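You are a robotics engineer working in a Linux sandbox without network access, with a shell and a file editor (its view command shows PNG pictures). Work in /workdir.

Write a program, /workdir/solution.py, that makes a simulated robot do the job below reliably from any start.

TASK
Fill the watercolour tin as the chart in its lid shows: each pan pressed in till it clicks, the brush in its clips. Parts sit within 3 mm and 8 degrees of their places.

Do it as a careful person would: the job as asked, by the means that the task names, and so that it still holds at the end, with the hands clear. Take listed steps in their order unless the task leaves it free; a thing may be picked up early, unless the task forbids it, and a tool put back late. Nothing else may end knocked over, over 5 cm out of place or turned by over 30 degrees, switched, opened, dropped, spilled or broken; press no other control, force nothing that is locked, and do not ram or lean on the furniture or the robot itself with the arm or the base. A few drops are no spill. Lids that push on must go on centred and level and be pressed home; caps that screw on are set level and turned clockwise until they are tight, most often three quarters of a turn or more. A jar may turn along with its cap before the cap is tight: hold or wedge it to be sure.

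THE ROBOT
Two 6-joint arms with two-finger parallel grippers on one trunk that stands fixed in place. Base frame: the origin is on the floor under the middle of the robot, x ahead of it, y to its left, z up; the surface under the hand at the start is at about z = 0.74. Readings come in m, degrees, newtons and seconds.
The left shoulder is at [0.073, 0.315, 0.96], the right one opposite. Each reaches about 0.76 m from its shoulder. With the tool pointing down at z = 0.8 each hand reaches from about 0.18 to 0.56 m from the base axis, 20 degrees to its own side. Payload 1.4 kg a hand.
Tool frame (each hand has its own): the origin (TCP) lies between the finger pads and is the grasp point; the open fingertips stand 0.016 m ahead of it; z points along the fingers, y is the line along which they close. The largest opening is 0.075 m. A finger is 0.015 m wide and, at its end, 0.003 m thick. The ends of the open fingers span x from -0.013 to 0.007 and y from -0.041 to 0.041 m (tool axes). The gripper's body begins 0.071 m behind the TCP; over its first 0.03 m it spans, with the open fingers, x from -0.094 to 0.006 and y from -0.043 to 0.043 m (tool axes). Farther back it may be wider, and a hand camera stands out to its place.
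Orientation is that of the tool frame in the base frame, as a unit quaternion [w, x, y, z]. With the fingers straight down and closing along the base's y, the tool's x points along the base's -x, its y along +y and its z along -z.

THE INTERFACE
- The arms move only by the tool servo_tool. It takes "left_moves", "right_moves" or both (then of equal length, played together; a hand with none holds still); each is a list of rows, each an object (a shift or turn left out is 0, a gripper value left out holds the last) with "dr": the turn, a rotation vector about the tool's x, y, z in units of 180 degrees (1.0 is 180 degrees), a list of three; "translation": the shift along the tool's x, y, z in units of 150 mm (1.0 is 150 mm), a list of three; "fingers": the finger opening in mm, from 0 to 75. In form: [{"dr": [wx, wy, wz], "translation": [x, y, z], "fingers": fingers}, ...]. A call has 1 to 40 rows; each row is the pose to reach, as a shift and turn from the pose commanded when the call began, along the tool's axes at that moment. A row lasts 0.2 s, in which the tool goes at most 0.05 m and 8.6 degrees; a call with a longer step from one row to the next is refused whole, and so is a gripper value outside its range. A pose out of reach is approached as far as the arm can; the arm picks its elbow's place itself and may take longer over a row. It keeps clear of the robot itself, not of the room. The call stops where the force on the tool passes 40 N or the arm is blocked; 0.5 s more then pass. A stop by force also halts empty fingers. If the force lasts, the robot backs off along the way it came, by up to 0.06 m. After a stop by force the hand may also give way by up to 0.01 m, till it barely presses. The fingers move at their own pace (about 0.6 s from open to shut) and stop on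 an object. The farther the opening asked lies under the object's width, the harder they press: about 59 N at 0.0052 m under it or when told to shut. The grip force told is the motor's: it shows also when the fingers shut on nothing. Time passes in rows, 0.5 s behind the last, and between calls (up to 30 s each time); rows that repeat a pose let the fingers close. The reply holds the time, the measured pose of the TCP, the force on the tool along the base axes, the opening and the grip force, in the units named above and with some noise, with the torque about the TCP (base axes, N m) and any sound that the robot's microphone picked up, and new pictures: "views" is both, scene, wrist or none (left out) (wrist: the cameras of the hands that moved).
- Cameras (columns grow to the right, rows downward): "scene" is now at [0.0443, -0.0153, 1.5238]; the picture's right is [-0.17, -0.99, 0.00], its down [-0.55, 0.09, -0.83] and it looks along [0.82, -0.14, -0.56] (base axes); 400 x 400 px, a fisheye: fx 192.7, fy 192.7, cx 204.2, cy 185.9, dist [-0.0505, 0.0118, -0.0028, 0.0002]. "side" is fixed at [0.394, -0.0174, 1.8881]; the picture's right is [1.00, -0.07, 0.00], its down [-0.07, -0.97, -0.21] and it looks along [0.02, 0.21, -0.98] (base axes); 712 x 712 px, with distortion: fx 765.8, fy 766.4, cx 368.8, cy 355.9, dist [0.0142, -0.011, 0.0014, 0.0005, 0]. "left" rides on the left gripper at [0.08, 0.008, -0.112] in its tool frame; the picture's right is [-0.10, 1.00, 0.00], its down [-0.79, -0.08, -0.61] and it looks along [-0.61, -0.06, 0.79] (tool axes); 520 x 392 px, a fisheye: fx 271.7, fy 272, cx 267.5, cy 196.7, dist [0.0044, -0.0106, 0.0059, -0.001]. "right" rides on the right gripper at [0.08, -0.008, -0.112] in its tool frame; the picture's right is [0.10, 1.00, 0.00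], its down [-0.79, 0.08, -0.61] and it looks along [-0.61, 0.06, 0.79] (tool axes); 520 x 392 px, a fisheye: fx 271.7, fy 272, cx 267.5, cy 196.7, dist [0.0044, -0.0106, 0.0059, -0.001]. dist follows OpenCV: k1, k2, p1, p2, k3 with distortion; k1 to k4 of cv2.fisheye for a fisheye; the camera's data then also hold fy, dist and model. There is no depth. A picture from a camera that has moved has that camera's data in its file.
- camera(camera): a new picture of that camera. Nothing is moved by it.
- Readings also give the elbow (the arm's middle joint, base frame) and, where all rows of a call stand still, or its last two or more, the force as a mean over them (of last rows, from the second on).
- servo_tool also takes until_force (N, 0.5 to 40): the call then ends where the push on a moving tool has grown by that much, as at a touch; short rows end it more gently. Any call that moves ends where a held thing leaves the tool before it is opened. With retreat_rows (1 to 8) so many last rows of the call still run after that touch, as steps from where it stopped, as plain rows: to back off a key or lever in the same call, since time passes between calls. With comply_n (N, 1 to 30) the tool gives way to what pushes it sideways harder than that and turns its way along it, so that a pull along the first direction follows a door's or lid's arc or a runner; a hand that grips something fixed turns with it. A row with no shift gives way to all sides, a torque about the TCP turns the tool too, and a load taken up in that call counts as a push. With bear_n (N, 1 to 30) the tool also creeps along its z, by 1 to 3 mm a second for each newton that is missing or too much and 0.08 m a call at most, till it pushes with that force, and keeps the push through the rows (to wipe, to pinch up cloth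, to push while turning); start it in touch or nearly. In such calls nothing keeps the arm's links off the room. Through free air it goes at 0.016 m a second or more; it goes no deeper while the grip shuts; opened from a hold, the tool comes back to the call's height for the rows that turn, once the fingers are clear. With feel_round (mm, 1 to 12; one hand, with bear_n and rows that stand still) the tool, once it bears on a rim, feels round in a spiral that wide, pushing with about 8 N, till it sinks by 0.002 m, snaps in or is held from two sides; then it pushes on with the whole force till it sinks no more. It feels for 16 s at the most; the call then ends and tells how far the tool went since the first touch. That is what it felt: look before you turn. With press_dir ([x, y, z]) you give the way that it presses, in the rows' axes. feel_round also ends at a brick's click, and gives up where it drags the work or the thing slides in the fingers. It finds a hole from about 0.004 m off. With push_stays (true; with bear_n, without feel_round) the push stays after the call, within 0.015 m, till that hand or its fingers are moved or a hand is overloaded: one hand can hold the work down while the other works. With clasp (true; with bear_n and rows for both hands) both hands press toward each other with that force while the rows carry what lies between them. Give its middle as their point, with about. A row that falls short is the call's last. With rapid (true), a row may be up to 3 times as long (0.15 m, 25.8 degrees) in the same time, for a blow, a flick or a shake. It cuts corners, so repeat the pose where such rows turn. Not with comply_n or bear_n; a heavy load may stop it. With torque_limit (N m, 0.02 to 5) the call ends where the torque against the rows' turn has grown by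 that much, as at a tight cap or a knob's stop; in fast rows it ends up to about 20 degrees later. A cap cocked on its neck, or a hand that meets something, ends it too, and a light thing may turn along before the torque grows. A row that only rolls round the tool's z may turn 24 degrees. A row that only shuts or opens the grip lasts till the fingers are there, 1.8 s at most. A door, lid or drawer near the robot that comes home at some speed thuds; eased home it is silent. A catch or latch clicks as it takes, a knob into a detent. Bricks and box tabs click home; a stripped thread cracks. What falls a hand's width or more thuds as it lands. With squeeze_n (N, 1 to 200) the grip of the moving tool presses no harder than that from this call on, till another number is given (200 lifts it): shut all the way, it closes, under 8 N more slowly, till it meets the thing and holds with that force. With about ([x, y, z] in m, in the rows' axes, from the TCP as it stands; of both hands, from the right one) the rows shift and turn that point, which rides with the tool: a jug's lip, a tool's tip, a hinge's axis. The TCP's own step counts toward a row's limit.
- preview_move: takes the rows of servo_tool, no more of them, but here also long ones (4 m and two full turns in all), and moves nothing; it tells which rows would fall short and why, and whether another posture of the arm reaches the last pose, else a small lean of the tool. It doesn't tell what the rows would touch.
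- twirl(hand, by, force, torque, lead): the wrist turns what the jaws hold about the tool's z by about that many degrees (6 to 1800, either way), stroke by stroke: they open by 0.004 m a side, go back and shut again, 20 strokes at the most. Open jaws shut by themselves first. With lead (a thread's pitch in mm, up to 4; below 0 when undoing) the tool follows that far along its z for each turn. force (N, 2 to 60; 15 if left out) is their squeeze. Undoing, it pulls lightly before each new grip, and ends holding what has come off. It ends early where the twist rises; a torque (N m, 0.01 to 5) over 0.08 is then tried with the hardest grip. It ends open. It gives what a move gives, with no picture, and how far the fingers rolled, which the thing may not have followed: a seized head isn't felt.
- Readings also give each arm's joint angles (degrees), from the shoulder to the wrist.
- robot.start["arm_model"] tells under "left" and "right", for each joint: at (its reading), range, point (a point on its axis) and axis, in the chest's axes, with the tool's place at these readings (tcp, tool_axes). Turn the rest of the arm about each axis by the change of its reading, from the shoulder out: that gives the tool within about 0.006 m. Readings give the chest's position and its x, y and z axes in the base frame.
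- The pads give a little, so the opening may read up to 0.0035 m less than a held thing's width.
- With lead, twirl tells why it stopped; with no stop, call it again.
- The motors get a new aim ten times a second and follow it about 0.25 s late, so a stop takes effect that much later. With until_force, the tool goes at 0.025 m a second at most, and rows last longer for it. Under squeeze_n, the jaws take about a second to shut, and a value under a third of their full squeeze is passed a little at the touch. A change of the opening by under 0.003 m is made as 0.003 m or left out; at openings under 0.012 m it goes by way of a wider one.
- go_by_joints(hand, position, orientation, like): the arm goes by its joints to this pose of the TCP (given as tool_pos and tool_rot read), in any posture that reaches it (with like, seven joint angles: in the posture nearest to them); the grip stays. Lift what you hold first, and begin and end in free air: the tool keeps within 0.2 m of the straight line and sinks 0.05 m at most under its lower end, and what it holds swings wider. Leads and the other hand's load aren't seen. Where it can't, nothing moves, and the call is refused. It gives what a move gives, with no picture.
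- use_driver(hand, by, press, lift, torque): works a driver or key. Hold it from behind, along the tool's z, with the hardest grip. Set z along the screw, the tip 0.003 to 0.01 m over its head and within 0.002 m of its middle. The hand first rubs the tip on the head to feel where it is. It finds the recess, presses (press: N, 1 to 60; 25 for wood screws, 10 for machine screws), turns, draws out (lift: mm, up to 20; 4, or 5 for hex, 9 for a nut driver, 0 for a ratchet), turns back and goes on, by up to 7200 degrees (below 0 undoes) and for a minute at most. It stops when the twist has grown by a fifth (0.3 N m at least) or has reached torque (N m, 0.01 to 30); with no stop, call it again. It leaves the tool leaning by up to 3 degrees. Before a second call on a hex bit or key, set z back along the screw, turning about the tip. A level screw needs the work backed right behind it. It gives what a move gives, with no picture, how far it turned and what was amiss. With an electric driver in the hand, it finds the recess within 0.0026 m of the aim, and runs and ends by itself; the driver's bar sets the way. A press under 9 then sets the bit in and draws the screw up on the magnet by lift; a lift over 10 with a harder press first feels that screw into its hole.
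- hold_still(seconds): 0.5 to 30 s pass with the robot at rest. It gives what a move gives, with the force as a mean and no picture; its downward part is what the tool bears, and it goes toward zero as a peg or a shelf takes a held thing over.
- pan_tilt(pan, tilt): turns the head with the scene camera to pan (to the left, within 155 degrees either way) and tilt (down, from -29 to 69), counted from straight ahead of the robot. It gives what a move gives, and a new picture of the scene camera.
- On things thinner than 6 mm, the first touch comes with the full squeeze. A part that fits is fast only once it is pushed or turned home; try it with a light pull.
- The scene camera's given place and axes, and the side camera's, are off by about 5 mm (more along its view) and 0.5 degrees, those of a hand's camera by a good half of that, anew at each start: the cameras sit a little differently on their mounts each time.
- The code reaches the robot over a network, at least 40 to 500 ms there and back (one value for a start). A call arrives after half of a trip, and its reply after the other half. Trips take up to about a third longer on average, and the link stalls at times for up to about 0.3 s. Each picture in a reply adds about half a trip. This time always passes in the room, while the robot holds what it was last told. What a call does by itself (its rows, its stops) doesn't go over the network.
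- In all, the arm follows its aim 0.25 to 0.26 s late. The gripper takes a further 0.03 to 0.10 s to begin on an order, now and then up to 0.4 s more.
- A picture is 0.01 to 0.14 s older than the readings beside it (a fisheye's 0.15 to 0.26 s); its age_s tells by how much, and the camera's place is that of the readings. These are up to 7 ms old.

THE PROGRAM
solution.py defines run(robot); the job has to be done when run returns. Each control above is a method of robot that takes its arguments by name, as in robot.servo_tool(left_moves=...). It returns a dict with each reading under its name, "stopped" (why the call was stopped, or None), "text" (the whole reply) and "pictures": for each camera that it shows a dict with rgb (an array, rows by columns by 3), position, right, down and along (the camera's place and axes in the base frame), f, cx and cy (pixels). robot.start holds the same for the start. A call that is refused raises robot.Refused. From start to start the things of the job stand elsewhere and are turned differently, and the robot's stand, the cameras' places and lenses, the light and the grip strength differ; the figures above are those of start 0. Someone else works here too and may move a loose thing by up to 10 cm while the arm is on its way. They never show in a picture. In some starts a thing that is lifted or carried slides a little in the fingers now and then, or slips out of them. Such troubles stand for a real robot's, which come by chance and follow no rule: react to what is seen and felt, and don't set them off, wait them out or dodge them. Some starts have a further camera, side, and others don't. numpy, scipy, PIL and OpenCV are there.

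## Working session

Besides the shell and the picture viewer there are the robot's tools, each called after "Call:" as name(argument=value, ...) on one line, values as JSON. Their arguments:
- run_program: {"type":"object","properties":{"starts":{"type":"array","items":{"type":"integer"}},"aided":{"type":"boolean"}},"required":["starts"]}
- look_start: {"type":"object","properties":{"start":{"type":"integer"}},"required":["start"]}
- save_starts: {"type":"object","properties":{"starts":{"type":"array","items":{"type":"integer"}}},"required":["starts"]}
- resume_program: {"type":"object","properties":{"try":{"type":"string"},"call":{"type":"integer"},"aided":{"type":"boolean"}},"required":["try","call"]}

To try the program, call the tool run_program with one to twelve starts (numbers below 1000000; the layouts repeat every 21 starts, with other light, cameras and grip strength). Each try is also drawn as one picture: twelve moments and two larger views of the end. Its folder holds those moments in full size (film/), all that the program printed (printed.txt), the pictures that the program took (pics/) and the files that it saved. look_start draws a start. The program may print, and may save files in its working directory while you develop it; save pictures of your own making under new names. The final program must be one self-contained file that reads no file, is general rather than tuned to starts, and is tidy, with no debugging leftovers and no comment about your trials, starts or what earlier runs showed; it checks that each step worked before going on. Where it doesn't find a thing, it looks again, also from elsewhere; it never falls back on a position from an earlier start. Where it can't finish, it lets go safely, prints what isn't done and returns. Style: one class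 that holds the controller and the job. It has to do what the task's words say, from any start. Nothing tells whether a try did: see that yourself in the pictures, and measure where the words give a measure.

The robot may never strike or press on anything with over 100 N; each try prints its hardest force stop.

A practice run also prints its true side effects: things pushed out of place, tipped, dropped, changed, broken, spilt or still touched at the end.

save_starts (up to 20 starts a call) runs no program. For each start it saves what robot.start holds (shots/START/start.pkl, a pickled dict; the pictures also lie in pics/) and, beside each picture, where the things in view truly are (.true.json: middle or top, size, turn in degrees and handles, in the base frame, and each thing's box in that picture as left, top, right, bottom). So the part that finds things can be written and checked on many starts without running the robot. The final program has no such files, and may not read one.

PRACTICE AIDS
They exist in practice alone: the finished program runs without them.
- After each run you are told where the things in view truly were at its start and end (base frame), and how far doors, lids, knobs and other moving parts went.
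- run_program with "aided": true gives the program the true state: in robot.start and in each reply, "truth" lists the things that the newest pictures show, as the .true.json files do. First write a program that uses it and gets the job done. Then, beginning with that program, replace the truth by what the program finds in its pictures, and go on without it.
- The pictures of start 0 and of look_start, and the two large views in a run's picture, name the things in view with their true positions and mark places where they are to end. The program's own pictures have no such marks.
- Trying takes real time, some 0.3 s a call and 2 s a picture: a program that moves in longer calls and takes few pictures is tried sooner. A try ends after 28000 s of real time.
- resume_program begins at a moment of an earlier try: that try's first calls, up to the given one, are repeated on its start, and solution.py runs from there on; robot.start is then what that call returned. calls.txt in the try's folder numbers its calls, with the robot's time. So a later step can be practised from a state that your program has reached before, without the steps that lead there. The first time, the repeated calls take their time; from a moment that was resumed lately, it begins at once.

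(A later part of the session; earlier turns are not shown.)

Call:
run_program(starts=[421,422,423,424,425,426,427,428,429,430,431])

```text
start 421: the program ran to its end; ended at 2178 s after 804 calls; force stops 1, the hardest at 40 N; side effects: none; picture: runs/058_start421/film.png
truly, at the start (base frame, m): watercolour tin middle [0.519, -0.097, 0.746], turned 23.0 degrees; travel brush middle [0.476, -0.27, 0.762], turned -90.0 degrees; gamboge pan middle [0.503, 0.223, 0.754], turned 170.0 degrees; cadmium pan middle [0.524, -0.328, 0.754], turned 145.0 degrees; crimson pan middle [0.485, 0.064, 0.751], turned -137.0 degrees; mauve pan middle [0.582, -0.302, 0.754], turned -59.0 degrees; cobalt pan middle [0.482, 0.13, 0.754], turned -88.0 degrees; viridian pan middle [0.575, 0.218, 0.754], turned 1.0 degrees; umber pan middle [0.533, -0.208, 0.754], turned -104.0 degrees; lampblack pan middle [0.456, 0.234, 0.75], turned -133.0 degrees; brush board middle [0.538, -0.27, 0.751], turned -90.0 degrees; rose pan middle [0.568, -0.251, 0.754], turned -90.0 degrees
truly, at the end (base frame, m): watercolour tin middle [0.517, -0.091, 0.746], turned 25.0 degrees; travel brush middle [0.529, -0.119, 0.752], turned 25.0 degrees; gamboge pan middle [0.444, -0.117, 0.751], turned -154.0 degrees; cadmium pan middle [0.464, -0.107, 0.751], turned -155.0 degrees; crimson pan middle [0.484, -0.098, 0.751], turned -154.0 degrees; mauve pan middle [0.504, -0.088, 0.751], turned 26.0 degrees; cobalt pan middle [0.524, -0.079, 0.751], turned 26.0 degrees; viridian pan middle [0.543, -0.069, 0.751], turned 26.0 degrees; umber pan middle [0.563, -0.06, 0.751], turned -155.0 degrees; lampblack pan middle [0.583, -0.051, 0.751], turned 25.0 degrees; brush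 board middle [0.538, -0.27, 0.751], turned -90.0 degrees; rose pan middle [0.568, -0.251, 0.754], turned -90.0 degrees
truly, parts that move: watercolour tin lid turns from 0 (shut) to 112 (open) degrees: 112 at the start, 112 to 112 on the way, 112 at the end
A step failed: the thing is not where it was
A step failed: stopped in row 5 (right hand): the arm was blocked; the commanded pose is now the measured one
A step failed: stopped in row 5 (right hand): the arm was blocked; the commanded pose is now the measured one
A step failed: the thing is not where it was
A step failed: the thing is not where it was
A step failed: the thing is not where it was
A step failed: the thing is not where it was
A step failed: the thing is not where it was
A step failed: the thing is not where it was
A step failed: the thing is not where it was
A step failed: the thing is not where it was
A step failed: stopped in row 1 (right hand): the force on the tool passed its limit at 40 N (the readings are from after the stop); the commanded pose is now the measured one
The tin is filled.

start 422: the program ran to its end; ended at 1408 s after 490 calls; force stops 0; side effects: none; picture: runs/058_start422/film.png
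truly, at the start (base frame, m): watercolour tin middle [0.456, 0.006, 0.746], turned 164.0 degrees; travel brush middle [0.426, -0.17, 0.762], turned -90.0 degrees; gamboge pan middle [0.51, 0.221, 0.754], turned 79.0 degrees; cadmium pan middle [0.483, -0.102, 0.754], turned 81.0 degrees; crimson pan middle [0.387, 0.171, 0.75], turned 96.0 degrees; mauve pan middle [0.455, -0.249, 0.753], turned -9.0 degrees; cobalt pan middle [0.559, 0.314, 0.752], turned 24.0 degrees; viridian pan middle [0.42, 0.313, 0.754], turned 167.0 degrees; umber pan middle [0.518, -0.189, 0.754], turned -90.0 degrees; lampblack pan middle [0.468, 0.297, 0.754], turned -90.0 degrees; pan board middle [0.481, 0.241, 0.744], turned -95.0 degrees; turquoise pan middle [0.513, 0.188, 0.754], turned -95.0 degrees; watercolour tin lid middle [0.437, -0.062, 0.795], turned to 112.0 degrees (shut 0.0, open 112.0); brush board middle [0.488, -0.17, 0.751], turned -90.0 degrees; etching paper middle [0.77, 0.19, 0.85], its own corners [[0.695, 0.095, 0.85], [0.845, 0.095, 0.85], [0.845, 0.285, 0.85], [0.695, 0.285, 0.85]], 100% lying open; rose pan middle [0.518, -0.151, 0.754], turned -90.0 degrees
truly, at the end (base frame, m): watercolour tin middle [0.456, 0.004, 0.746], turned 164.0 degrees; travel brush middle [0.464, 0.033, 0.752], turned 164.0 degrees; gamboge pan middle [0.527, -0.025, 0.751], turned 165.0 degrees; cadmium pan middle [0.506, -0.019, 0.751], turned 164.0 degrees; crimson pan middle [0.485, -0.013, 0.751], turned -16.0 degrees; mauve pan middle [0.464, -0.007, 0.751], turned -16.0 degrees; cobalt pan middle [0.443, -0.001, 0.751], turned -16.0 degrees; viridian pan middle [0.422, 0.005, 0.751], turned 164.0 degrees; umber pan middle [0.401, 0.011, 0.751], turned -16.0 degrees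; lampblack pan middle [0.379, 0.017, 0.751], turned -16.0 degrees; pan board middle [0.481, 0.241, 0.744], turned -95.0 degrees; brush board middle [0.488, -0.17, 0.751], turned -90.0 degrees; turquoise pan middle [0.513, 0.188, 0.754], turned -95.0 degrees
truly, parts that move: watercolour tin lid turns from 0 (shut) to 112 (open) degrees: 112 at the start, 107.9 to 112 on the way, 109.3 at the end; paper table etching paper drawer slides from 0 (shut) to 381 (open) mm: 0 at the start, 0 to 0 on the way, 0 at the end
A step failed: there is no way to take the thing to its place
A step failed: there is no way to take the thing to its place
The tin is filled.

start 423: the program ran to its end; ended at 1321 s after 465 calls; force stops 0; side effects: none; picture: runs/058_start423/film.png
truly, at the start (base frame, m): watercolour tin middle [0.513, 0.095, 0.746], turned 101.0 degrees; travel brush middle [0.426, -0.12, 0.762], turned -90.0 degrees; gamboge pan middle [0.468, 0.303, 0.754], turned 145.0 degrees; cadmium pan middle [0.533, -0.047, 0.754], turned 87.0 degrees; crimson pan middle [0.516, 0.333, 0.754], turned 127.0 degrees; mauve pan middle [0.474, -0.151, 0.754], turned 79.0 degrees; cobalt pan middle [0.419, 0.235, 0.754], turned -14.0 degrees; viridian pan middle [0.494, 0.386, 0.751], turned 162.0 degrees; umber pan middle [0.574, -0.123, 0.749], turned -177.0 degrees; lampblack pan middle [0.564, 0.361, 0.752], turned -39.0 degrees; pan board middle [0.486, 0.301, 0.744], turned -86.0 degrees; turquoise pan middle [0.526, 0.254, 0.754], turned -86.0 degrees; watercolour tin lid middle [0.444, 0.082, 0.795], turned to 112.0 degrees (shut 0.0, open 112.0); brush board middle [0.488, -0.12, 0.751], turned -90.0 degrees; etching paper middle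 [0.77, 0.24, 0.85], its own corners [[0.695, 0.145, 0.85], [0.845, 0.145, 0.85], [0.845, 0.335, 0.85], [0.695, 0.335, 0.85]], 100% lying open; rose pan middle [0.518, -0.101, 0.754], turned -90.0 degrees
truly, at the end (base frame, m): watercolour tin middle [0.51, 0.095, 0.746], turned 101.0 degrees; travel brush middle [0.539, 0.101, 0.752], turned 101.0 degrees; gamboge pan middle [0.516, 0.017, 0.751], turned 101.0 degrees; cadmium pan middle [0.512, 0.039, 0.751], turned 101.0 degrees; crimson pan middle [0.508, 0.061, 0.751], turned 101.0 degrees; mauve pan middle [0.504, 0.082, 0.751], turned 100.0 degrees; cobalt pan middle [0.5, 0.104, 0.751], turned -79.0 degrees; viridian pan middle [0.496, 0.126, 0.751], turned 101.0 degrees; umber pan middle [0.492, 0.147, 0.751], turned -79.0 degrees; lampblack pan middle [0.488, 0.169, 0.751], turned -79.0 degrees; pan board middle [0.486, 0.301, 0.744], turned -86.0 degrees; turquoise pan middle [0.526, 0.254, 0.754], turned -86.0 degrees
truly, parts that move: watercolour tin lid turns from 0 (shut) to 112 (open) degrees: 112 at the start, 111.9 to 112 on the way, 112 at the end; paper table etching paper drawer slides from 0 (shut) to 381 (open) mm: 0 at the start, 0 to 0 on the way, 0 at the end
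The tin is filled.

start 424: the program ran to its end; ended at 1569 s after 601 calls; force stops 0; side effects: none; picture: runs/058_start424/film.png
truly, at the start (base frame, m): watercolour tin middle [0.521, -0.017, 0.746], turned 82.0 degrees; travel brush middle [0.426, -0.22, 0.762], turned -90.0 degrees; gamboge pan middle [0.477, 0.189, 0.754], turned 119.0 degrees; cadmium pan middle [0.471, -0.207, 0.754], turned -22.0 degrees; crimson pan middle [0.525, 0.2, 0.754], turned -90.0 degrees; mauve pan middle [0.57, -0.231, 0.751], turned -146.0 degrees; cobalt pan middle [0.459, 0.122, 0.753], turned 178.0 degrees; viridian pan middle [0.561, 0.267, 0.754], turned 126.0 degrees; umber pan middle [0.497, -0.26, 0.754], turned -23.0 degrees; lampblack pan middle [0.427, 0.236, 0.754], turned -76.0 degrees; brush board middle [0.488, -0.22, 0.751], turned -90.0 degrees; rose pan middle [0.518, -0.201, 0.754], turned -90.0 degrees
truly, at the end (base frame, m): watercolour tin middle [0.514, -0.018, 0.746], turned 84.0 degrees; travel brush middle [0.544, -0.023, 0.752], turned 84.0 degrees; gamboge pan middle [0.498, -0.093, 0.751], turned 84.0 degrees; cadmium pan middle [0.5, -0.071, 0.751], turned 84.0 degrees; crimson pan middle [0.503, -0.05, 0.751], turned -96.0 degrees; mauve pan middle [0.505, -0.028, 0.751], turned -96.0 degrees; cobalt pan middle [0.507, -0.006, 0.751], turned -96.0 degrees; viridian pan middle [0.51, 0.016, 0.751], turned 84.0 degrees; umber pan middle [0.512, 0.038, 0.751], turned 83.0 degrees; lampblack pan middle [0.515, 0.06, 0.751], turned 83.0 degrees; brush board middle [0.488, -0.22, 0.751], turned -90.0 degrees; pan board middle [0.488, 0.2, 0.744], turned -90.0 degrees; rose pan middle [0.518, -0.201, 0.754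], turned -90.0 degrees
truly, parts that move: watercolour tin lid turns from 0 (shut) to 112 (open) degrees: 112 at the start, 111.9 to 112 on the way, 112 at the end
A step failed: the thing is not where it was
A step failed: the pan does not go into its well
The tin is filled.

start 425: the program ran to its end; ended at 1657 s after 588 calls; force stops 0; side effects: none; picture: runs/058_start425/film.png
truly, at the start (base frame, m): watercolour tin middle [0.44, 0.035, 0.746], turned 176.0 degrees; travel brush middle [0.426, -0.17, 0.762], turned -90.0 degrees; gamboge pan middle [0.443, 0.281, 0.754], turned 19.0 degrees; cadmium pan middle [0.574, -0.105, 0.75], turned 157.0 degrees; crimson pan middle [0.495, 0.345, 0.749], turned -54.0 degrees; mauve pan middle [0.579, -0.23, 0.749], turned -5.0 degrees; cobalt pan middle [0.424, 0.197, 0.754], turned 78.0 degrees; viridian pan middle [0.569, 0.301, 0.753], turned 85.0 degrees; umber pan middle [0.473, -0.227, 0.754], turned -42.0 degrees; lampblack pan middle [0.406, 0.33, 0.751], turned 127.0 degrees; watercolour tin lid middle [0.435, -0.036, 0.795], turned to 112.0 degrees (shut 0.0, open 112.0); pan board middle [0.489, 0.257, 0.744], turned -91.0 degrees; turquoise pan middle [0.526, 0.206, 0.754], turned -91.0 degrees; brush board middle [0.488, -0.17, 0.751], turned -90.0 degrees; rose pan middle [0.518, -0.151, 0.754], turned -90.0 degrees; etching paper middle [0.77, 0.19, 0.85], its own corners [[0.695, 0.095, 0.85], [0.845, 0.095, 0.85], [0.845, 0.285, 0.85], [0.695, 0.285, 0.85]], 100% lying open
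truly, at the end (base frame, m): watercolour tin middle [0.439, 0.034, 0.746], turned 177.0 degrees; travel brush middle [0.441, 0.064, 0.752], turned 177.0 degrees; gamboge pan middle [0.515, 0.021, 0.751], turned -3.0 degrees; cadmium pan middle [0.493, 0.022, 0.751], turned -3.0 degrees; crimson pan middle [0.471, 0.024, 0.751], turned 176.0 degrees; mauve pan middle [0.449, 0.025, 0.751], turned -3.0 degrees; cobalt pan middle [0.427, 0.026, 0.751], turned 177.0 degrees; viridian pan middle [0.405, 0.028, 0.751], turned -3.0 degrees; umber pan middle [0.383, 0.029, 0.751], turned -3.0 degrees; lampblack pan middle [0.361, 0.03, 0.751], turned 177.0 degrees; pan board middle [0.489, 0.257, 0.744], turned -91.0 degrees; turquoise pan middle [0.526, 0.206, 0.754], turned -91.0 degrees; brush board middle [0.488, -0.169, 0.751], turned -89.0 degrees
truly, parts that move: watercolour tin lid turns from 0 (shut) to 112 (open) degrees: 112 at the start, 112 to 112 on the way, 112 at the end; paper table etching paper drawer slides from 0 (shut) to 381 (open) mm: 0 at the start, 0 to 0 on the way, 0 at the end
A step failed: the thing is not where it was, or has another colour
A step failed: the thing lies otherwise than it seemed
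The tin is filled.

start 426: the program ran to its end; ended at 1666 s after 571 calls; force stops 0; side effects: none; picture: runs/058_start426/film.png
truly, at the start (base frame, m): watercolour tin middle [0.426, 0.117, 0.746], turned -12.0 degrees; travel brush middle [0.426, -0.12, 0.762], turned -90.0 degrees; gamboge pan middle [0.406, 0.371, 0.746], turned -64.0 degrees; cadmium pan middle [0.533, -0.205, 0.751], turned 40.0 degrees; crimson pan middle [0.566, 0.298, 0.75], turned -165.0 degrees; mauve pan middle [0.475, -0.161, 0.754], turned 6.0 degrees; cobalt pan middle [0.441, 0.263, 0.754], turned -107.0 degrees; viridian pan middle [0.467, 0.22, 0.754], turned 78.0 degrees; umber pan middle [0.466, -0.063, 0.754], turned 73.0 degrees; lampblack pan middle [0.431, 0.334, 0.754], turned -75.0 degrees; watercolour tin lid middle [0.441, 0.186, 0.795], turned to 112.0 degrees (shut 0.0, open 112.0); pan board middle [0.48, 0.296, 0.744], turned -75.0 degrees; turquoise pan middle [0.529, 0.257, 0.754], turned -75.0 degrees; brush board middle [0.488, -0.12, 0.751], turned -90.0 degrees; rose pan middle [0.518, -0.101, 0.754], turned -90.0 degrees
truly, at the end (base frame, m): watercolour tin middle [0.424, 0.119, 0.746], turned -11.0 degrees; travel brush middle [0.418, 0.09, 0.752], turned -11.0 degrees; gamboge pan middle [0.35, 0.142, 0.751], turned -11.0 degrees; cadmium pan middle [0.372, 0.138, 0.751], turned 169.0 degrees; crimson pan middle [0.393, 0.134, 0.751], turned 169.0 degrees; mauve pan middle [0.415, 0.129, 0.751], turned -11.0 degrees; cobalt pan middle [0.437, 0.125, 0.751], turned 169.0 degrees; viridian pan middle [0.458, 0.121, 0.751], turned -11.0 degrees; umber pan middle [0.48, 0.117, 0.751], turned -11.0 degrees; lampblack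 pan middle [0.501, 0.113, 0.751], turned 169.0 degrees; pan board middle [0.48, 0.296, 0.744], turned -75.0 degrees; watercolour tin lid middle [0.438, 0.189, 0.795], turned to 112.0 degrees (shut 0.0, open 112.0); turquoise pan middle [0.529, 0.257, 0.754], turned -75.0 degrees
truly, parts that move: watercolour tin lid turns from 0 (shut) to 112 (open) degrees: 112 at the start, 111.8 to 112 on the way, 112 at the end
A step failed: the thing lies otherwise than it seemed
A step failed: the pan does not go into its well
The tin is filled.

start 427: the program ran to its end; ended at 1253 s after 485 calls; force stops 0; side effects: none; picture: runs/058_start427/film.png
truly, at the start (base frame, m): watercolour tin middle [0.52, 0.076, 0.746], turned 11.0 degrees; travel brush middle [0.476, -0.17, 0.762], turned -90.0 degrees; gamboge pan middle [0.448, 0.31, 0.746], turned -173.0 degrees; cadmium pan middle [0.522, -0.23, 0.754], turned 43.0 degrees; crimson pan middle [0.52, 0.335, 0.746], turned 89.0 degrees; mauve pan middle [0.622, -0.222, 0.751], turned -122.0 degrees; cobalt pan middle [0.558, 0.256, 0.754], turned -159.0 degrees; viridian pan middle [0.611, 0.255, 0.754], turned 132.0 degrees; umber pan middle [0.544, -0.096, 0.754], turned 47.0 degrees; lampblack pan middle [0.522, 0.202, 0.754], turned -108.0 degrees; watercolour tin lid middle [0.507, 0.146, 0.795], turned to 112.0 degrees (shut 0.0, open 112.0); pan board middle [0.538, 0.25, 0.744], turned -90.0 degrees; turquoise pan middle [0.575, 0.2, 0.754], turned -90.0 degrees; brush board middle [0.538, -0.17, 0.751], turned -90.0 degrees; rose pan middle [0.568, -0.151, 0.754], turned -90.0 degrees
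truly, at the end (base frame, m): watercolour tin middle [0.518, 0.077, 0.746], turned 11.0 degrees; travel brush middle [0.522, 0.047, 0.753], turned 10.0 degrees; gamboge pan middle [0.441, 0.071, 0.751], turned -169.0 degrees; cadmium pan middle [0.463, 0.075, 0.751], turned 11.0 degrees; crimson pan middle [0.484, 0.079, 0.751], turned 11.0 degrees; mauve pan middle [0.506, 0.083, 0.751], turned 11.0 degrees; cobalt pan middle [0.528, 0.087, 0.751], turned -169.0 degrees; viridian pan middle [0.549, 0.091, 0.751], turned -169.0 degrees; umber pan middle [0.571, 0.095, 0.751], turned 11.0 degrees; lampblack pan middle [0.593, 0.099, 0.751], turned -169.0 degrees; pan board middle [0.538, 0.25, 0.744], turned -90.0 degrees
truly, parts that move: watercolour tin lid turns from 0 (shut) to 112 (open) degrees: 112 at the start, 111.8 to 112 on the way, 112 at the end
The tin is filled.

start 428: the program ran to its end; ended at 915 s after 350 calls; force stops 0; side effects: none; picture: runs/058_start428/film.png
truly, at the start (base frame, m): watercolour tin middle [0.425, -0.067, 0.746], turned 71.0 degrees; travel brush middle [0.426, -0.28, 0.762], turned -86.0 degrees; gamboge pan middle [0.47, 0.143, 0.754], turned 5.0 degrees; cadmium pan middle [0.473, -0.277, 0.754], turned -92.0 degrees; crimson pan middle [0.545, 0.145, 0.754], turned -154.0 degrees; mauve pan middle [0.569, -0.221, 0.746], turned -176.0 degrees; cobalt pan middle [0.42, 0.081, 0.754], turned 37.0 degrees; viridian pan middle [0.543, 0.202, 0.754], turned -136.0 degrees; umber pan middle [0.518, -0.326, 0.754], turned 4.0 degrees; lampblack pan middle [0.451, 0.2, 0.754], turned -90.0 degrees; watercolour tin lid middle [0.358, -0.044, 0.795], turned to 112.0 degrees (shut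 0.0, open 112.0); brush board middle [0.488, -0.276, 0.751], turned -86.0 degrees; rose pan middle [0.516, -0.254, 0.754], turned -86.0 degrees; turquoise pan middle [0.525, 0.1, 0.754], turned -90.0 degrees; pan board middle [0.488, 0.15, 0.744], turned -90.0 degrees
truly, at the end (base frame, m): watercolour tin middle [0.424, -0.068, 0.746], turned 71.0 degrees; travel brush middle [0.452, -0.079, 0.752], turned 72.0 degrees; gamboge pan middle [0.392, -0.139, 0.751], turned -108.0 degrees; cadmium pan middle [0.399, -0.118, 0.751], turned 72.0 degrees; crimson pan middle [0.406, -0.097, 0.751], turned 71.0 degrees; mauve pan middle [0.413, -0.076, 0.751], turned -108.0 degrees; cobalt pan middle [0.42, -0.055, 0.751], turned 72.0 degrees; viridian pan middle [0.426, -0.034, 0.751], turned 72.0 degrees; umber pan middle [0.433, -0.014, 0.751], turned 71.0 degrees; lampblack pan middle [0.44, 0.007, 0.751], turned -109.0 degrees; brush board middle [0.486, -0.276, 0.751], turned -85.0 degrees; rose pan middle [0.514, -0.255, 0.754], turned -85.0 degrees
truly, parts that move: watercolour tin lid turns from 0 (shut) to 112 (open) degrees: 112 at the start, 112 to 112 on the way, 112 at the end
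The tin is filled.

start 429: the program ran to its end; ended at 1024 s after 391 calls; force stops 0; side effects: none; picture: runs/058_start429/film.png
truly, at the start (base frame, m): watercolour tin middle [0.432, -0.07, 0.746], turned 96.0 degrees; travel brush middle [0.426, -0.27, 0.762], turned -90.0 degrees; gamboge pan middle [0.568, 0.153, 0.754], turned 151.0 degrees; cadmium pan middle [0.465, -0.254, 0.754], turned 84.0 degrees; crimson pan middle [0.527, 0.223, 0.746], turned -100.0 degrees; mauve pan middle [0.552, -0.332, 0.754], turned 33.0 degrees; cobalt pan middle [0.42, 0.073, 0.752], turned -15.0 degrees; viridian pan middle [0.536, 0.186, 0.754], turned -99.0 degrees; umber pan middle [0.493, -0.311, 0.754], turned -21.0 degrees; lampblack pan middle [0.469, 0.16, 0.754], turned -170.0 degrees; brush board middle [0.488, -0.27, 0.751], turned -90.0 degrees; rose pan middle [0.518, -0.251, 0.754], turned -90.0 degrees; watercolour tin lid middle [0.362, -0.078, 0.795], turned to 112.0 degrees (shut 0.0, open 112.0)
truly, at the end (base frame, m): watercolour tin middle [0.43, -0.07, 0.746], turned 96.0 degrees; travel brush middle [0.46, -0.066, 0.752], turned 97.0 degrees; gamboge pan middle [0.431, -0.147, 0.751], turned 97.0 degrees; cadmium pan middle [0.429, -0.125, 0.751], turned 96.0 degrees; crimson pan middle [0.426, -0.103, 0.751], turned 97.0 degrees; mauve pan middle [0.424, -0.081, 0.751], turned 96.0 degrees; cobalt pan middle [0.421, -0.06, 0.751], turned -84.0 degrees; viridian pan middle [0.419, -0.038, 0.751], turned -84.0 degrees; umber pan middle [0.416, -0.016, 0.751], turned 96.0 degrees; lampblack pan middle [0.414, 0.006, 0.751], turned 96.0 degrees; brush board middle [0.489, -0.27, 0.751], turned -90.0 degrees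; rose pan middle [0.518, -0.251, 0.754], turned -90.0 degrees; watercolour tin lid middle [0.36, -0.077, 0.795], turned to 112.0 degrees (shut 0.0, open 112.0)
truly, parts that move: watercolour tin lid turns from 0 (shut) to 112 (open) degrees: 112 at the start, 112 to 112 on the way, 112 at the end
A step failed: the thing is not where it was
The tin is filled.

start 430: the program ran to its end; ended at 1294 s after 475 calls; force stops 0; side effects: none; picture: runs/058_start430/film.png
truly, at the start (base frame, m): watercolour tin middle [0.383, -0.083, 0.746], turned 22.0 degrees; travel brush middle [0.376, -0.32, 0.762], turned -90.0 degrees; gamboge pan middle [0.383, 0.096, 0.754], turned 73.0 degrees; cadmium pan middle [0.419, -0.249, 0.754], turned -87.0 degrees; crimson pan middle [0.504, 0.102, 0.754], turned -45.0 degrees; mauve pan middle [0.505, -0.376, 0.754], turned 97.0 degrees; cobalt pan middle [0.401, 0.05, 0.754], turned -90.0 degrees; viridian pan middle [0.448, 0.185, 0.75], turned 110.0 degrees; umber pan middle [0.5, -0.248, 0.754], turned 53.0 degrees; lampblack pan middle [0.436, 0.13, 0.754], turned 8.0 degrees; watercolour tin lid middle [0.356, -0.018, 0.795], turned to 112.0 degrees (shut 0.0, open 112.0); rose pan middle [0.468, -0.301, 0.754], turned -90.0 degrees; brush board middle [0.438, -0.32, 0.751], turned -90.0 degrees; turquoise pan middle [0.475, 0.05, 0.754], turned -90.0 degrees; pan board middle [0.438, 0.1, 0.744], turned -90.0 degrees
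truly, at the end (base frame, m): watercolour tin middle [0.376, -0.075, 0.746], turned 22.0 degrees; travel brush middle [0.386, -0.103, 0.752], turned 22.0 degrees; gamboge pan middle [0.302, -0.096, 0.751], turned 22.0 degrees; cadmium pan middle [0.322, -0.088, 0.751], turned -158.0 degrees; crimson pan middle [0.342, -0.08, 0.751], turned 22.0 degrees; mauve pan middle [0.363, -0.071, 0.751], turned -158.0 degrees; cobalt pan middle [0.383, -0.063, 0.751], turned 22.0 degrees; viridian pan middle [0.403, -0.055, 0.751], turned -158.0 degrees; umber pan middle [0.424, -0.047, 0.751], turned 22.0 degrees; lampblack pan middle [0.444, -0.038, 0.751], turned 22.0 degrees; brush board middle [0.439, -0.32, 0.751], turned -90.0 degrees; rose pan middle [0.468, -0.301, 0.754], turned -90.0 degrees
truly, parts that move: watercolour tin lid turns from 0 (shut) to 112 (open) degrees: 112 at the start, 112 to 112 on the way, 112 at the end
A step failed: the thing is not where it was
The tin is filled.

start 431: the program ran to its end; ended at 2127 s after 726 calls; force stops 0; side effects: none; picture: runs/058_start431/film.png
truly, at the start (base frame, m): watercolour tin middle [0.477, 0.053, 0.746], turned -13.0 degrees; travel brush middle [0.426, -0.17, 0.762], turned -90.0 degrees; gamboge pan middle [0.553, 0.334, 0.751], turned 8.0 degrees; cadmium pan middle [0.474, -0.253, 0.751], turned -55.0 degrees; crimson pan middle [0.549, 0.263, 0.754], turned -81.0 degrees; mauve pan middle [0.508, -0.106, 0.754], turned -104.0 degrees; cobalt pan middle [0.475, 0.218, 0.754], turned 69.0 degrees; viridian pan middle [0.509, 0.334, 0.751], turned -66.0 degrees; umber pan middle [0.566, -0.231, 0.753], turned -70.0 degrees; lampblack pan middle [0.462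, 0.313, 0.754], turned -70.0 degrees; brush board middle [0.488, -0.17, 0.751], turned -90.0 degrees; rose pan middle [0.518, -0.151, 0.754], turned -90.0 degrees; pan board middle [0.488, 0.25, 0.744], turned -90.0 degrees
truly, at the end (base frame, m): watercolour tin middle [0.477, 0.055, 0.746], turned -13.0 degrees; travel brush middle [0.47, 0.026, 0.752], turned -13.0 degrees; gamboge pan middle [0.403, 0.08, 0.751], turned -13.0 degrees; cadmium pan middle [0.425, 0.075, 0.751], turned -13.0 degrees; crimson pan middle [0.446, 0.07, 0.751], turned 166.0 degrees; mauve pan middle [0.468, 0.065, 0.751], turned 167.0 degrees; cobalt pan middle [0.489, 0.06, 0.751], turned 167.0 degrees; viridian pan middle [0.511, 0.055, 0.751], turned 167.0 degrees; umber pan middle [0.532, 0.05, 0.751], turned -13.0 degrees; lampblack pan middle [0.553, 0.045, 0.751], turned -13.0 degrees; pan board middle [0.488, 0.25, 0.744], turned -90.0 degrees; turquoise pan middle [0.525, 0.2, 0.754], turned -90.0 degrees
truly, parts that move: watercolour tin lid turns from 0 (shut) to 112 (open) degrees: 112 at the start, 112 to 112 on the way, 112 at the end; paper table etching paper drawer slides from 0 (shut) to 381 (open) mm: 0 at the start, 0 to 0 on the way, 0 at the end
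A step failed: the thing is not where it was
A step failed: the pan does not go into its well
A step failed: the pan does not go into its well
A step failed: the pan does not go into its well
The tin is filled.
```

```bash
cd /workdir; cat dev/meas.py; head -3 dev/t051.txt; ls runs | tail -15; ls runs/058_start421; cmp solution.py dev/v10/solution_058.py && echo same
```

```text
# meas.py FILE : rows "start tin(x y yaw) brush(x y z yaw) 8x pan(x y z yaw)" in mm / degrees
import sys,numpy as np
for line in open(sys.argv[1]):
    v=[float(x) for x in line.split()]
    if not v: continue
    s,(tx,ty,ta),th=int(v[0]),v[1:4],np.reshape(v[4:],(-1,4))
    c,n=np.cos(np.radians(ta)),np.sin(np.radians(ta))
    loc=(th[:,:2]-(tx,ty))@np.array([[c,-n],[n,c]])
    goal=np.array([(0,-30)]+[(-77+22*i,8.5) for i in range(8)])
    d=np.linalg.norm(loc-goal,axis=1); a=np.abs((th[:,3]-ta+90)%180-90); b=abs((th[0,3]-ta+180)%360-180)
    print(s,'pans: worst %.1f mm %d deg z %s | brush %.1f mm %d deg z %d'%(d[1:].max(),a[1:].max(),set(th[1:,2].astype(int).tolist()),d[0],b,th[0,2]))
400 520 -94 23 532 -122 752 23 446 -116 751 -158 467 -108 751 -157 487 -99 751 -158 507 -91 751 23 527 -82 751 23 548 -74 751 23 568 -65 751 -158 588 -57 751 22
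401 454 3 164 461 33 752 164 526 -26 751 165 505 -20 751 164 484 -14 751 -16 463 -8 751 -16 442 -2 751 164 420 4 751 164 399 10 751 -17 378 16 751 -16
402 514 94 101 543 100 752 101 521 17 751 101 516 39 751 -79 512 60 751 101 508 82 751 101 504 103 751 -79 500 125 751 101 496 147 751 -79 492 168 751 -80
057_start401
057_start415
057_start417
057_start420
058_start421
058_start422
058_start423
058_start424
058_start425
058_start426
058_start427
058_start428
058_start429
058_start430
058_start431
calls.txt
film
film.png
pics
printed.txt
solution.py
same
```

```bash
cd /workdir; cat > dev/t058.txt <<'E'
421 517 -91 25 529 -119 752 25 444 -117 751 -154 464 -107 751 -155 484 -98 751 -154 504 -88 751 26 524 -79 751 26 543 -69 751 26 563 -60 751 -155 583 -51 751 25
422 456 4 164 464 33 752 164 527 -25 751 165 506 -19 751 164 485 -13 751 -16 464 -7 751 -16 443 -1 751 -16 422 5 751 164 401 11 751 -16 379 17 751 -16
423 510 95 101 539 101 752 101 516 17 751 101 512 39 751 101 508 61 751 101 504 82 751 100 500 104 751 -79 496 126 751 101 492 147 751 -79 488 169 751 -79
424 514 -18 84 544 -23 752 84 498 -93 751 84 500 -71 751 84 503 -50 751 -96 505 -28 751 -96 507 -6 751 -96 510 16 751 84 512 38 751 83 515 60 751 83
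425 439 34 177 441 64 752 177 515 21 751 -3 493 22 751 -3 471 24 751 176 449 25 751 -3 427 26 751 177 405 28 751 -3 383 29 751 -3 361 30 751 177
426 424 119 -11 418 90 752 -11 350 142 751 -11 372 138 751 169 393 134 751 169 415 129 751 -11 437 125 751 169 458 121 751 -11 480 117 751 -11 501 113 751 169
427 518 77 11 522 47 753 10 441 71 751 -169 463 75 751 11 484 79 751 11 506 83 751 11 528 87 751 -169 549 91 751 -169 571 95 751 11 593 99 751 -169
428 424 -68 71 452 -79 752 72 392 -139 751 -108 399 -118 751 72 406 -97 751 71 413 -76 751 -108 420 -55 751 72 426 -34 751 72 433 -14 751 71 440 7 751 -109
429 430 -70 96 460 -66 752 97 431 -147 751 97 429 -125 751 96 426 -103 751 97 424 -81 751 96 421 -60 751 -84 419 -38 751 -84 416 -16 751 96 414 6 751 96
430 376 -75 22 386 -103 752 22 302 -96 751 22 322 -88 751 -158 342 -80 751 22 363 -71 751 -158 383 -63 751 22 403 -55 751 -158 424 -47 751 22 444 -38 751 22
431 477 55 -13 470 26 752 -13 403 80 751 -13 425 75 751 -13 446 70 751 166 468 65 751 167 489 60 751 167 511 55 751 167 532 50 751 -13 553 45 751 -13
E
python dev/meas.py dev/t058.txt; cd runs/058_start421; grep -n -i -E "blocked|limit|pop|thud|snap|click" calls.txt | cut -c1-220; head -3 calls.txt | cut -c1-300
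```

```text
421 pans: worst 1.2 mm 1 deg z {751} | brush 1.1 mm 0 deg z 752
422 pans: worst 0.8 mm 1 deg z {751} | brush 0.3 mm 0 deg z 752
423 pans: worst 1.0 mm 1 deg z {751} | brush 0.5 mm 0 deg z 752
424 pans: worst 1.5 mm 1 deg z {751} | brush 1.9 mm 0 deg z 752
425 pans: worst 1.0 mm 1 deg z {751} | brush 0.4 mm 0 deg z 752
426 pans: worst 0.6 mm 0 deg z {751} | brush 0.5 mm 0 deg z 752
427 pans: worst 1.5 mm 0 deg z {751} | brush 1.8 mm 1 deg z 753
428 pans: worst 1.5 mm 1 deg z {751} | brush 1.3 mm 1 deg z 752
429 pans: worst 1.8 mm 1 deg z {751} | brush 0.9 mm 1 deg z 752
430 pans: worst 0.6 mm 0 deg z {751} | brush 1.3 mm 0 deg z 752
431 pans: worst 1.3 mm 1 deg z {751} | brush 0.3 mm 0 deg z 752
1 0.8 s go_by_joints
2 4.8 s servo_tool
3 5.5 s servo_tool
```

View /workdir/runs/058_start421/film.png

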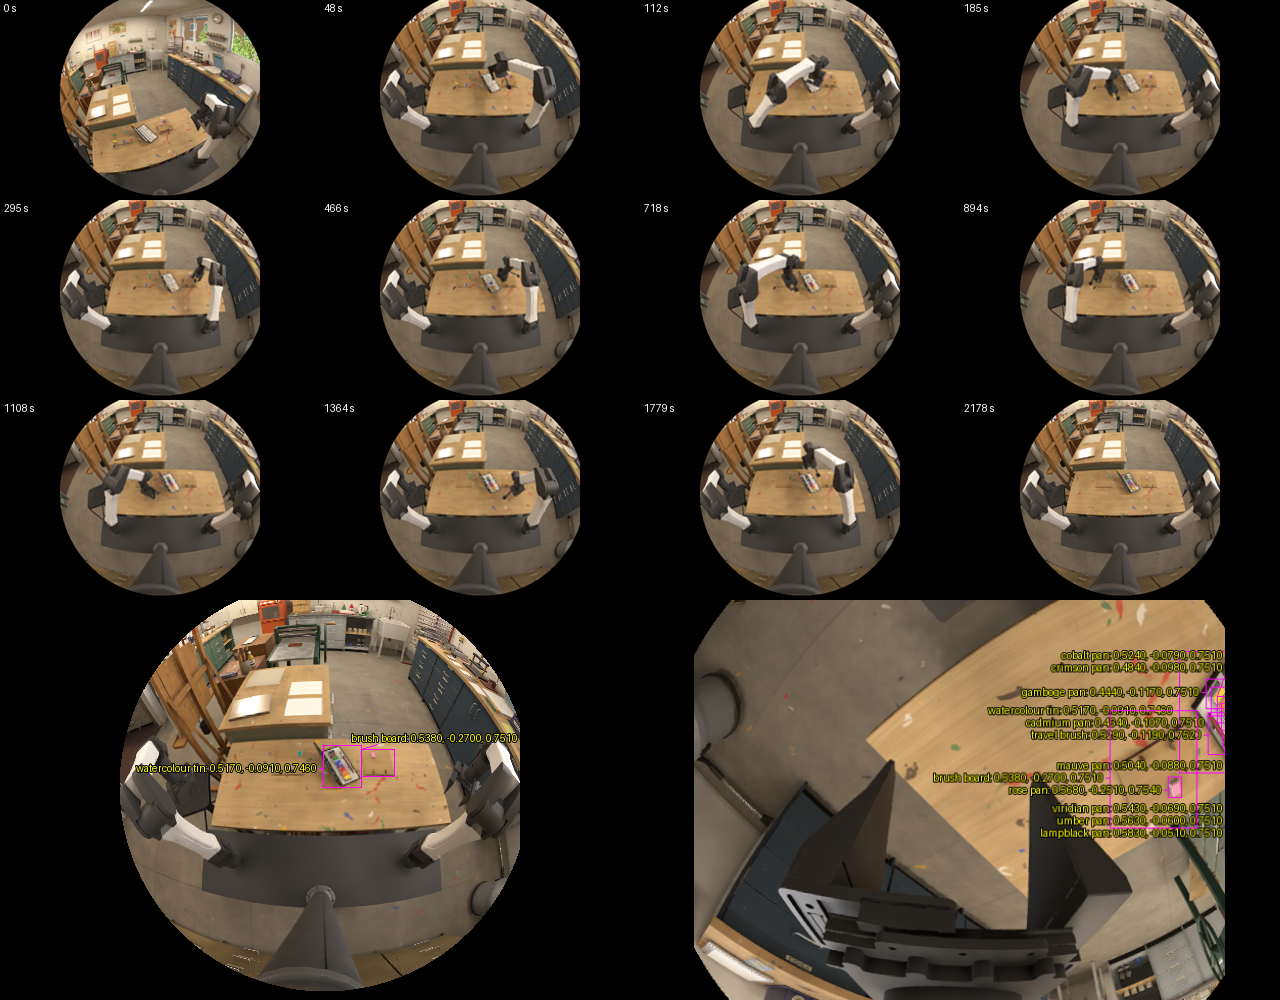

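```bash
cd /workdir/runs/058_start421; cat printed.txt | cut -c1-200; ls pics | wc -l; ls pics | tail -6; cat ../../dev/pm.py; awk '{print $4}' calls.txt | sort | uniq -c; tail -30 calls.txt | paste -sd' '; cat pics/$(ls pics | grep json | tail -1)
```

```text
A step failed: the thing is not where it was
A step failed: stopped in row 5 (right hand): the arm was blocked; the commanded pose is now the measured one
A step failed: stopped in row 5 (right hand): the arm was blocked; the commanded pose is now the measured one
A step failed: the thing is not where it was
A step failed: the thing is not where it was
A step failed: the thing is not where it was
A step failed: the thing is not where it was
A step failed: the thing is not where it was
A step failed: the thing is not where it was
A step failed: the thing is not where it was
A step failed: the thing is not where it was
A step failed: stopped in row 1 (right hand): the force on the tool passed its limit at 40 N (the readings are from after the stop); the commanded pose is now the measured one
The tin is filled.
390
868_right.json
868_right.png
870_right.json
870_right.png
872_right.json
872_right.png
import sys,glob,cv2,numpy as np,json
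run,a,b=sys.argv[1],int(sys.argv[2]),int(sys.argv[3]); w=int(sys.argv[4]) if len(sys.argv)>4 else 320; step=int(sys.argv[5]) if len(sys.argv)>5 else 1
fs=sorted((int(f.split('/')[-1].split('_')[0]),f) for f in glob.glob(f'/workdir/runs/{run}/pics/*.png'))
ims=[]
for n,f in [x for x in fs if a<=x[0]<=b][::step]:
    im=cv2.resize(cv2.imread(f),(w,int(w*392/520)),interpolation=cv2.INTER_AREA); p=json.load(open(f[:-3]+'json'))['position']
    cv2.putText(im,f.split('/')[-1][:-4]+' %d %d %d'%tuple(np.array(p)*1e3),(3,14),0,.45,(255,0,255),1); ims.append(im)
cols=1600//w
while len(ims)%cols: ims.append(np.zeros_like(ims[0]))
cv2.imwrite('/workdir/dev/m1.png',np.vstack([np.hstack(ims[i:i+cols]) for i in range(0,len(ims),cols)]))
     69 go_by_joints
      1 pan_tilt
    734 servo_tool
775 2105.2 s servo_tool 776 2106.0 s go_by_joints 777 2112.2 s servo_tool 778 2112.9 s servo_tool 779 2117.3 s servo_tool 780 2118.1 s servo_tool 781 2122.0 s servo_tool 782 2125.4 s servo_tool 783 2126.1 s servo_tool 784 2129.9 s servo_tool 785 2130.6 s servo_tool 786 2134.3 s servo_tool 787 2136.3 s servo_tool 788 2137.9 s servo_tool 789 2139.4 s servo_tool 790 2141.2 s servo_tool 791 2142.0 s servo_tool 792 2143.3 s servo_tool 793 2144.6 s servo_tool 794 2146.8 s servo_tool 795 2147.5 s go_by_joints 796 2151.5 s servo_tool 797 2152.3 s servo_tool 798 2157.6 s servo_tool 799 2158.4 s servo_tool 800 2164.6 s servo_tool 801 2165.3 s servo_tool 802 2171.5 s servo_tool 803 2172.2 s servo_tool 804 2178.2 s servo_tool
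{"position": [0.4224, -0.0498, 1.0001], "right": [0.7165, 0.6973, 0.0205], "down": [0.5347, -0.5677, 0.626], "along": [0.4481, -0.4376, -0.7796], "f": 271.7, "cx": 267.5, "cy": 196.7, "fy": 272.0, "dist": [0.0044, -0.0106, 0.0059, -0.001], "model": "fisheye", "age_s": 0.199}
```

```bash
cd /workdir/dev; python pm.py 058_start421 640 872 200 1; python -c "
import cv2;print(cv2.imread('m1.png').shape)"
```

```text
(1200, 1600, 3)
```

View /workdir/dev/m1.png

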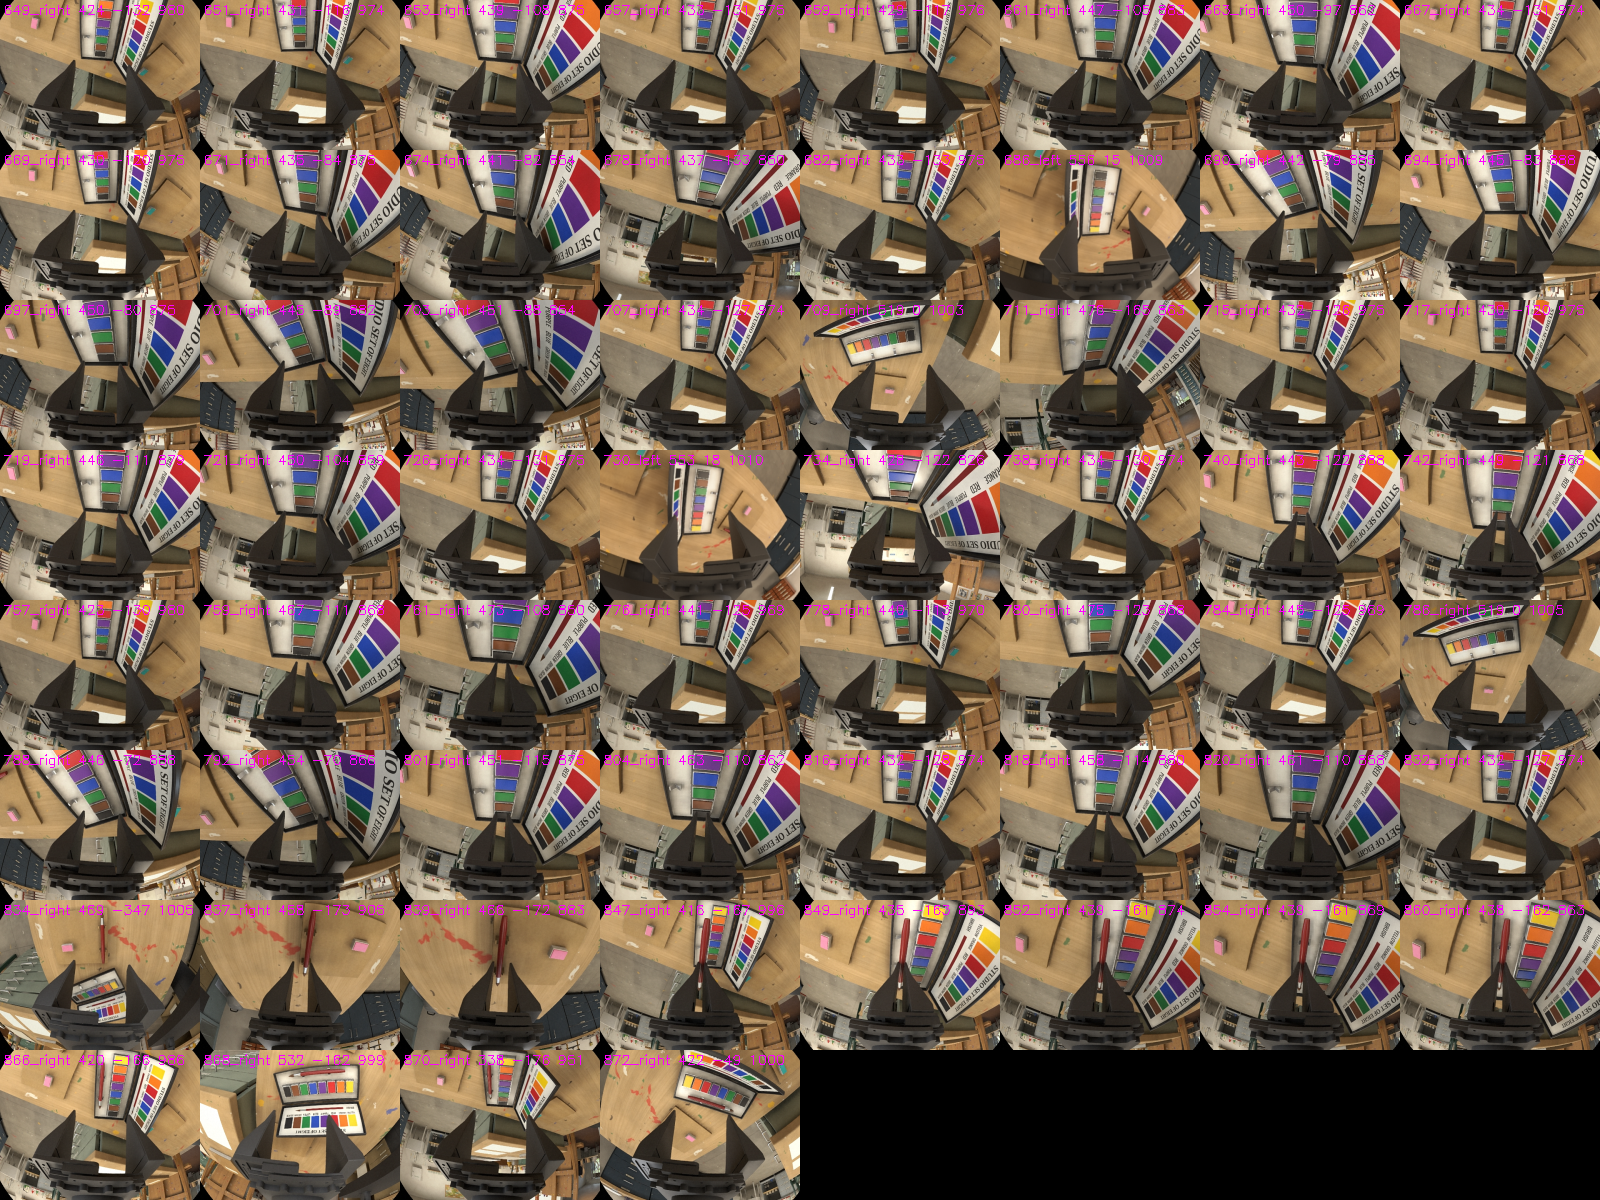

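```bash
cd /workdir/dev; python - <<'E'
import glob,cv2,numpy as np
run='/workdir/runs/058_start421/pics/'
fs=sorted((int(f.split('/')[-1].split('_')[0]),f) for f in glob.glob(run+'*.png'))
print([n for n,f in fs if 560<=n<=650])
pick=[657,659,661,663,686,690,709,721,730,740,786,792,801,820,868,872]
ims=[]
for n,f in fs:
    if n in pick:
        im=cv2.imread(f)[0:260,130:390]
        if n in (686,730): im=cv2.imread(f)[0:260,130:390]
        im=cv2.resize(im,(390,390),interpolation=cv2.INTER_CUBIC)
        cv2.putText(im,str(n),(3,16),0,.6,(255,0,255),2); ims.append(im)
cv2.imwrite('m2.png',np.vstack([np.hstack(ims[i:i+4]) for i in range(0,16,4)]))
E
python pm.py 058_start421 560 650 266 1
```

```text
[566, 576, 578, 580, 583, 591, 593, 596, 599, 612, 615, 617, 632, 634, 637, 649]
```

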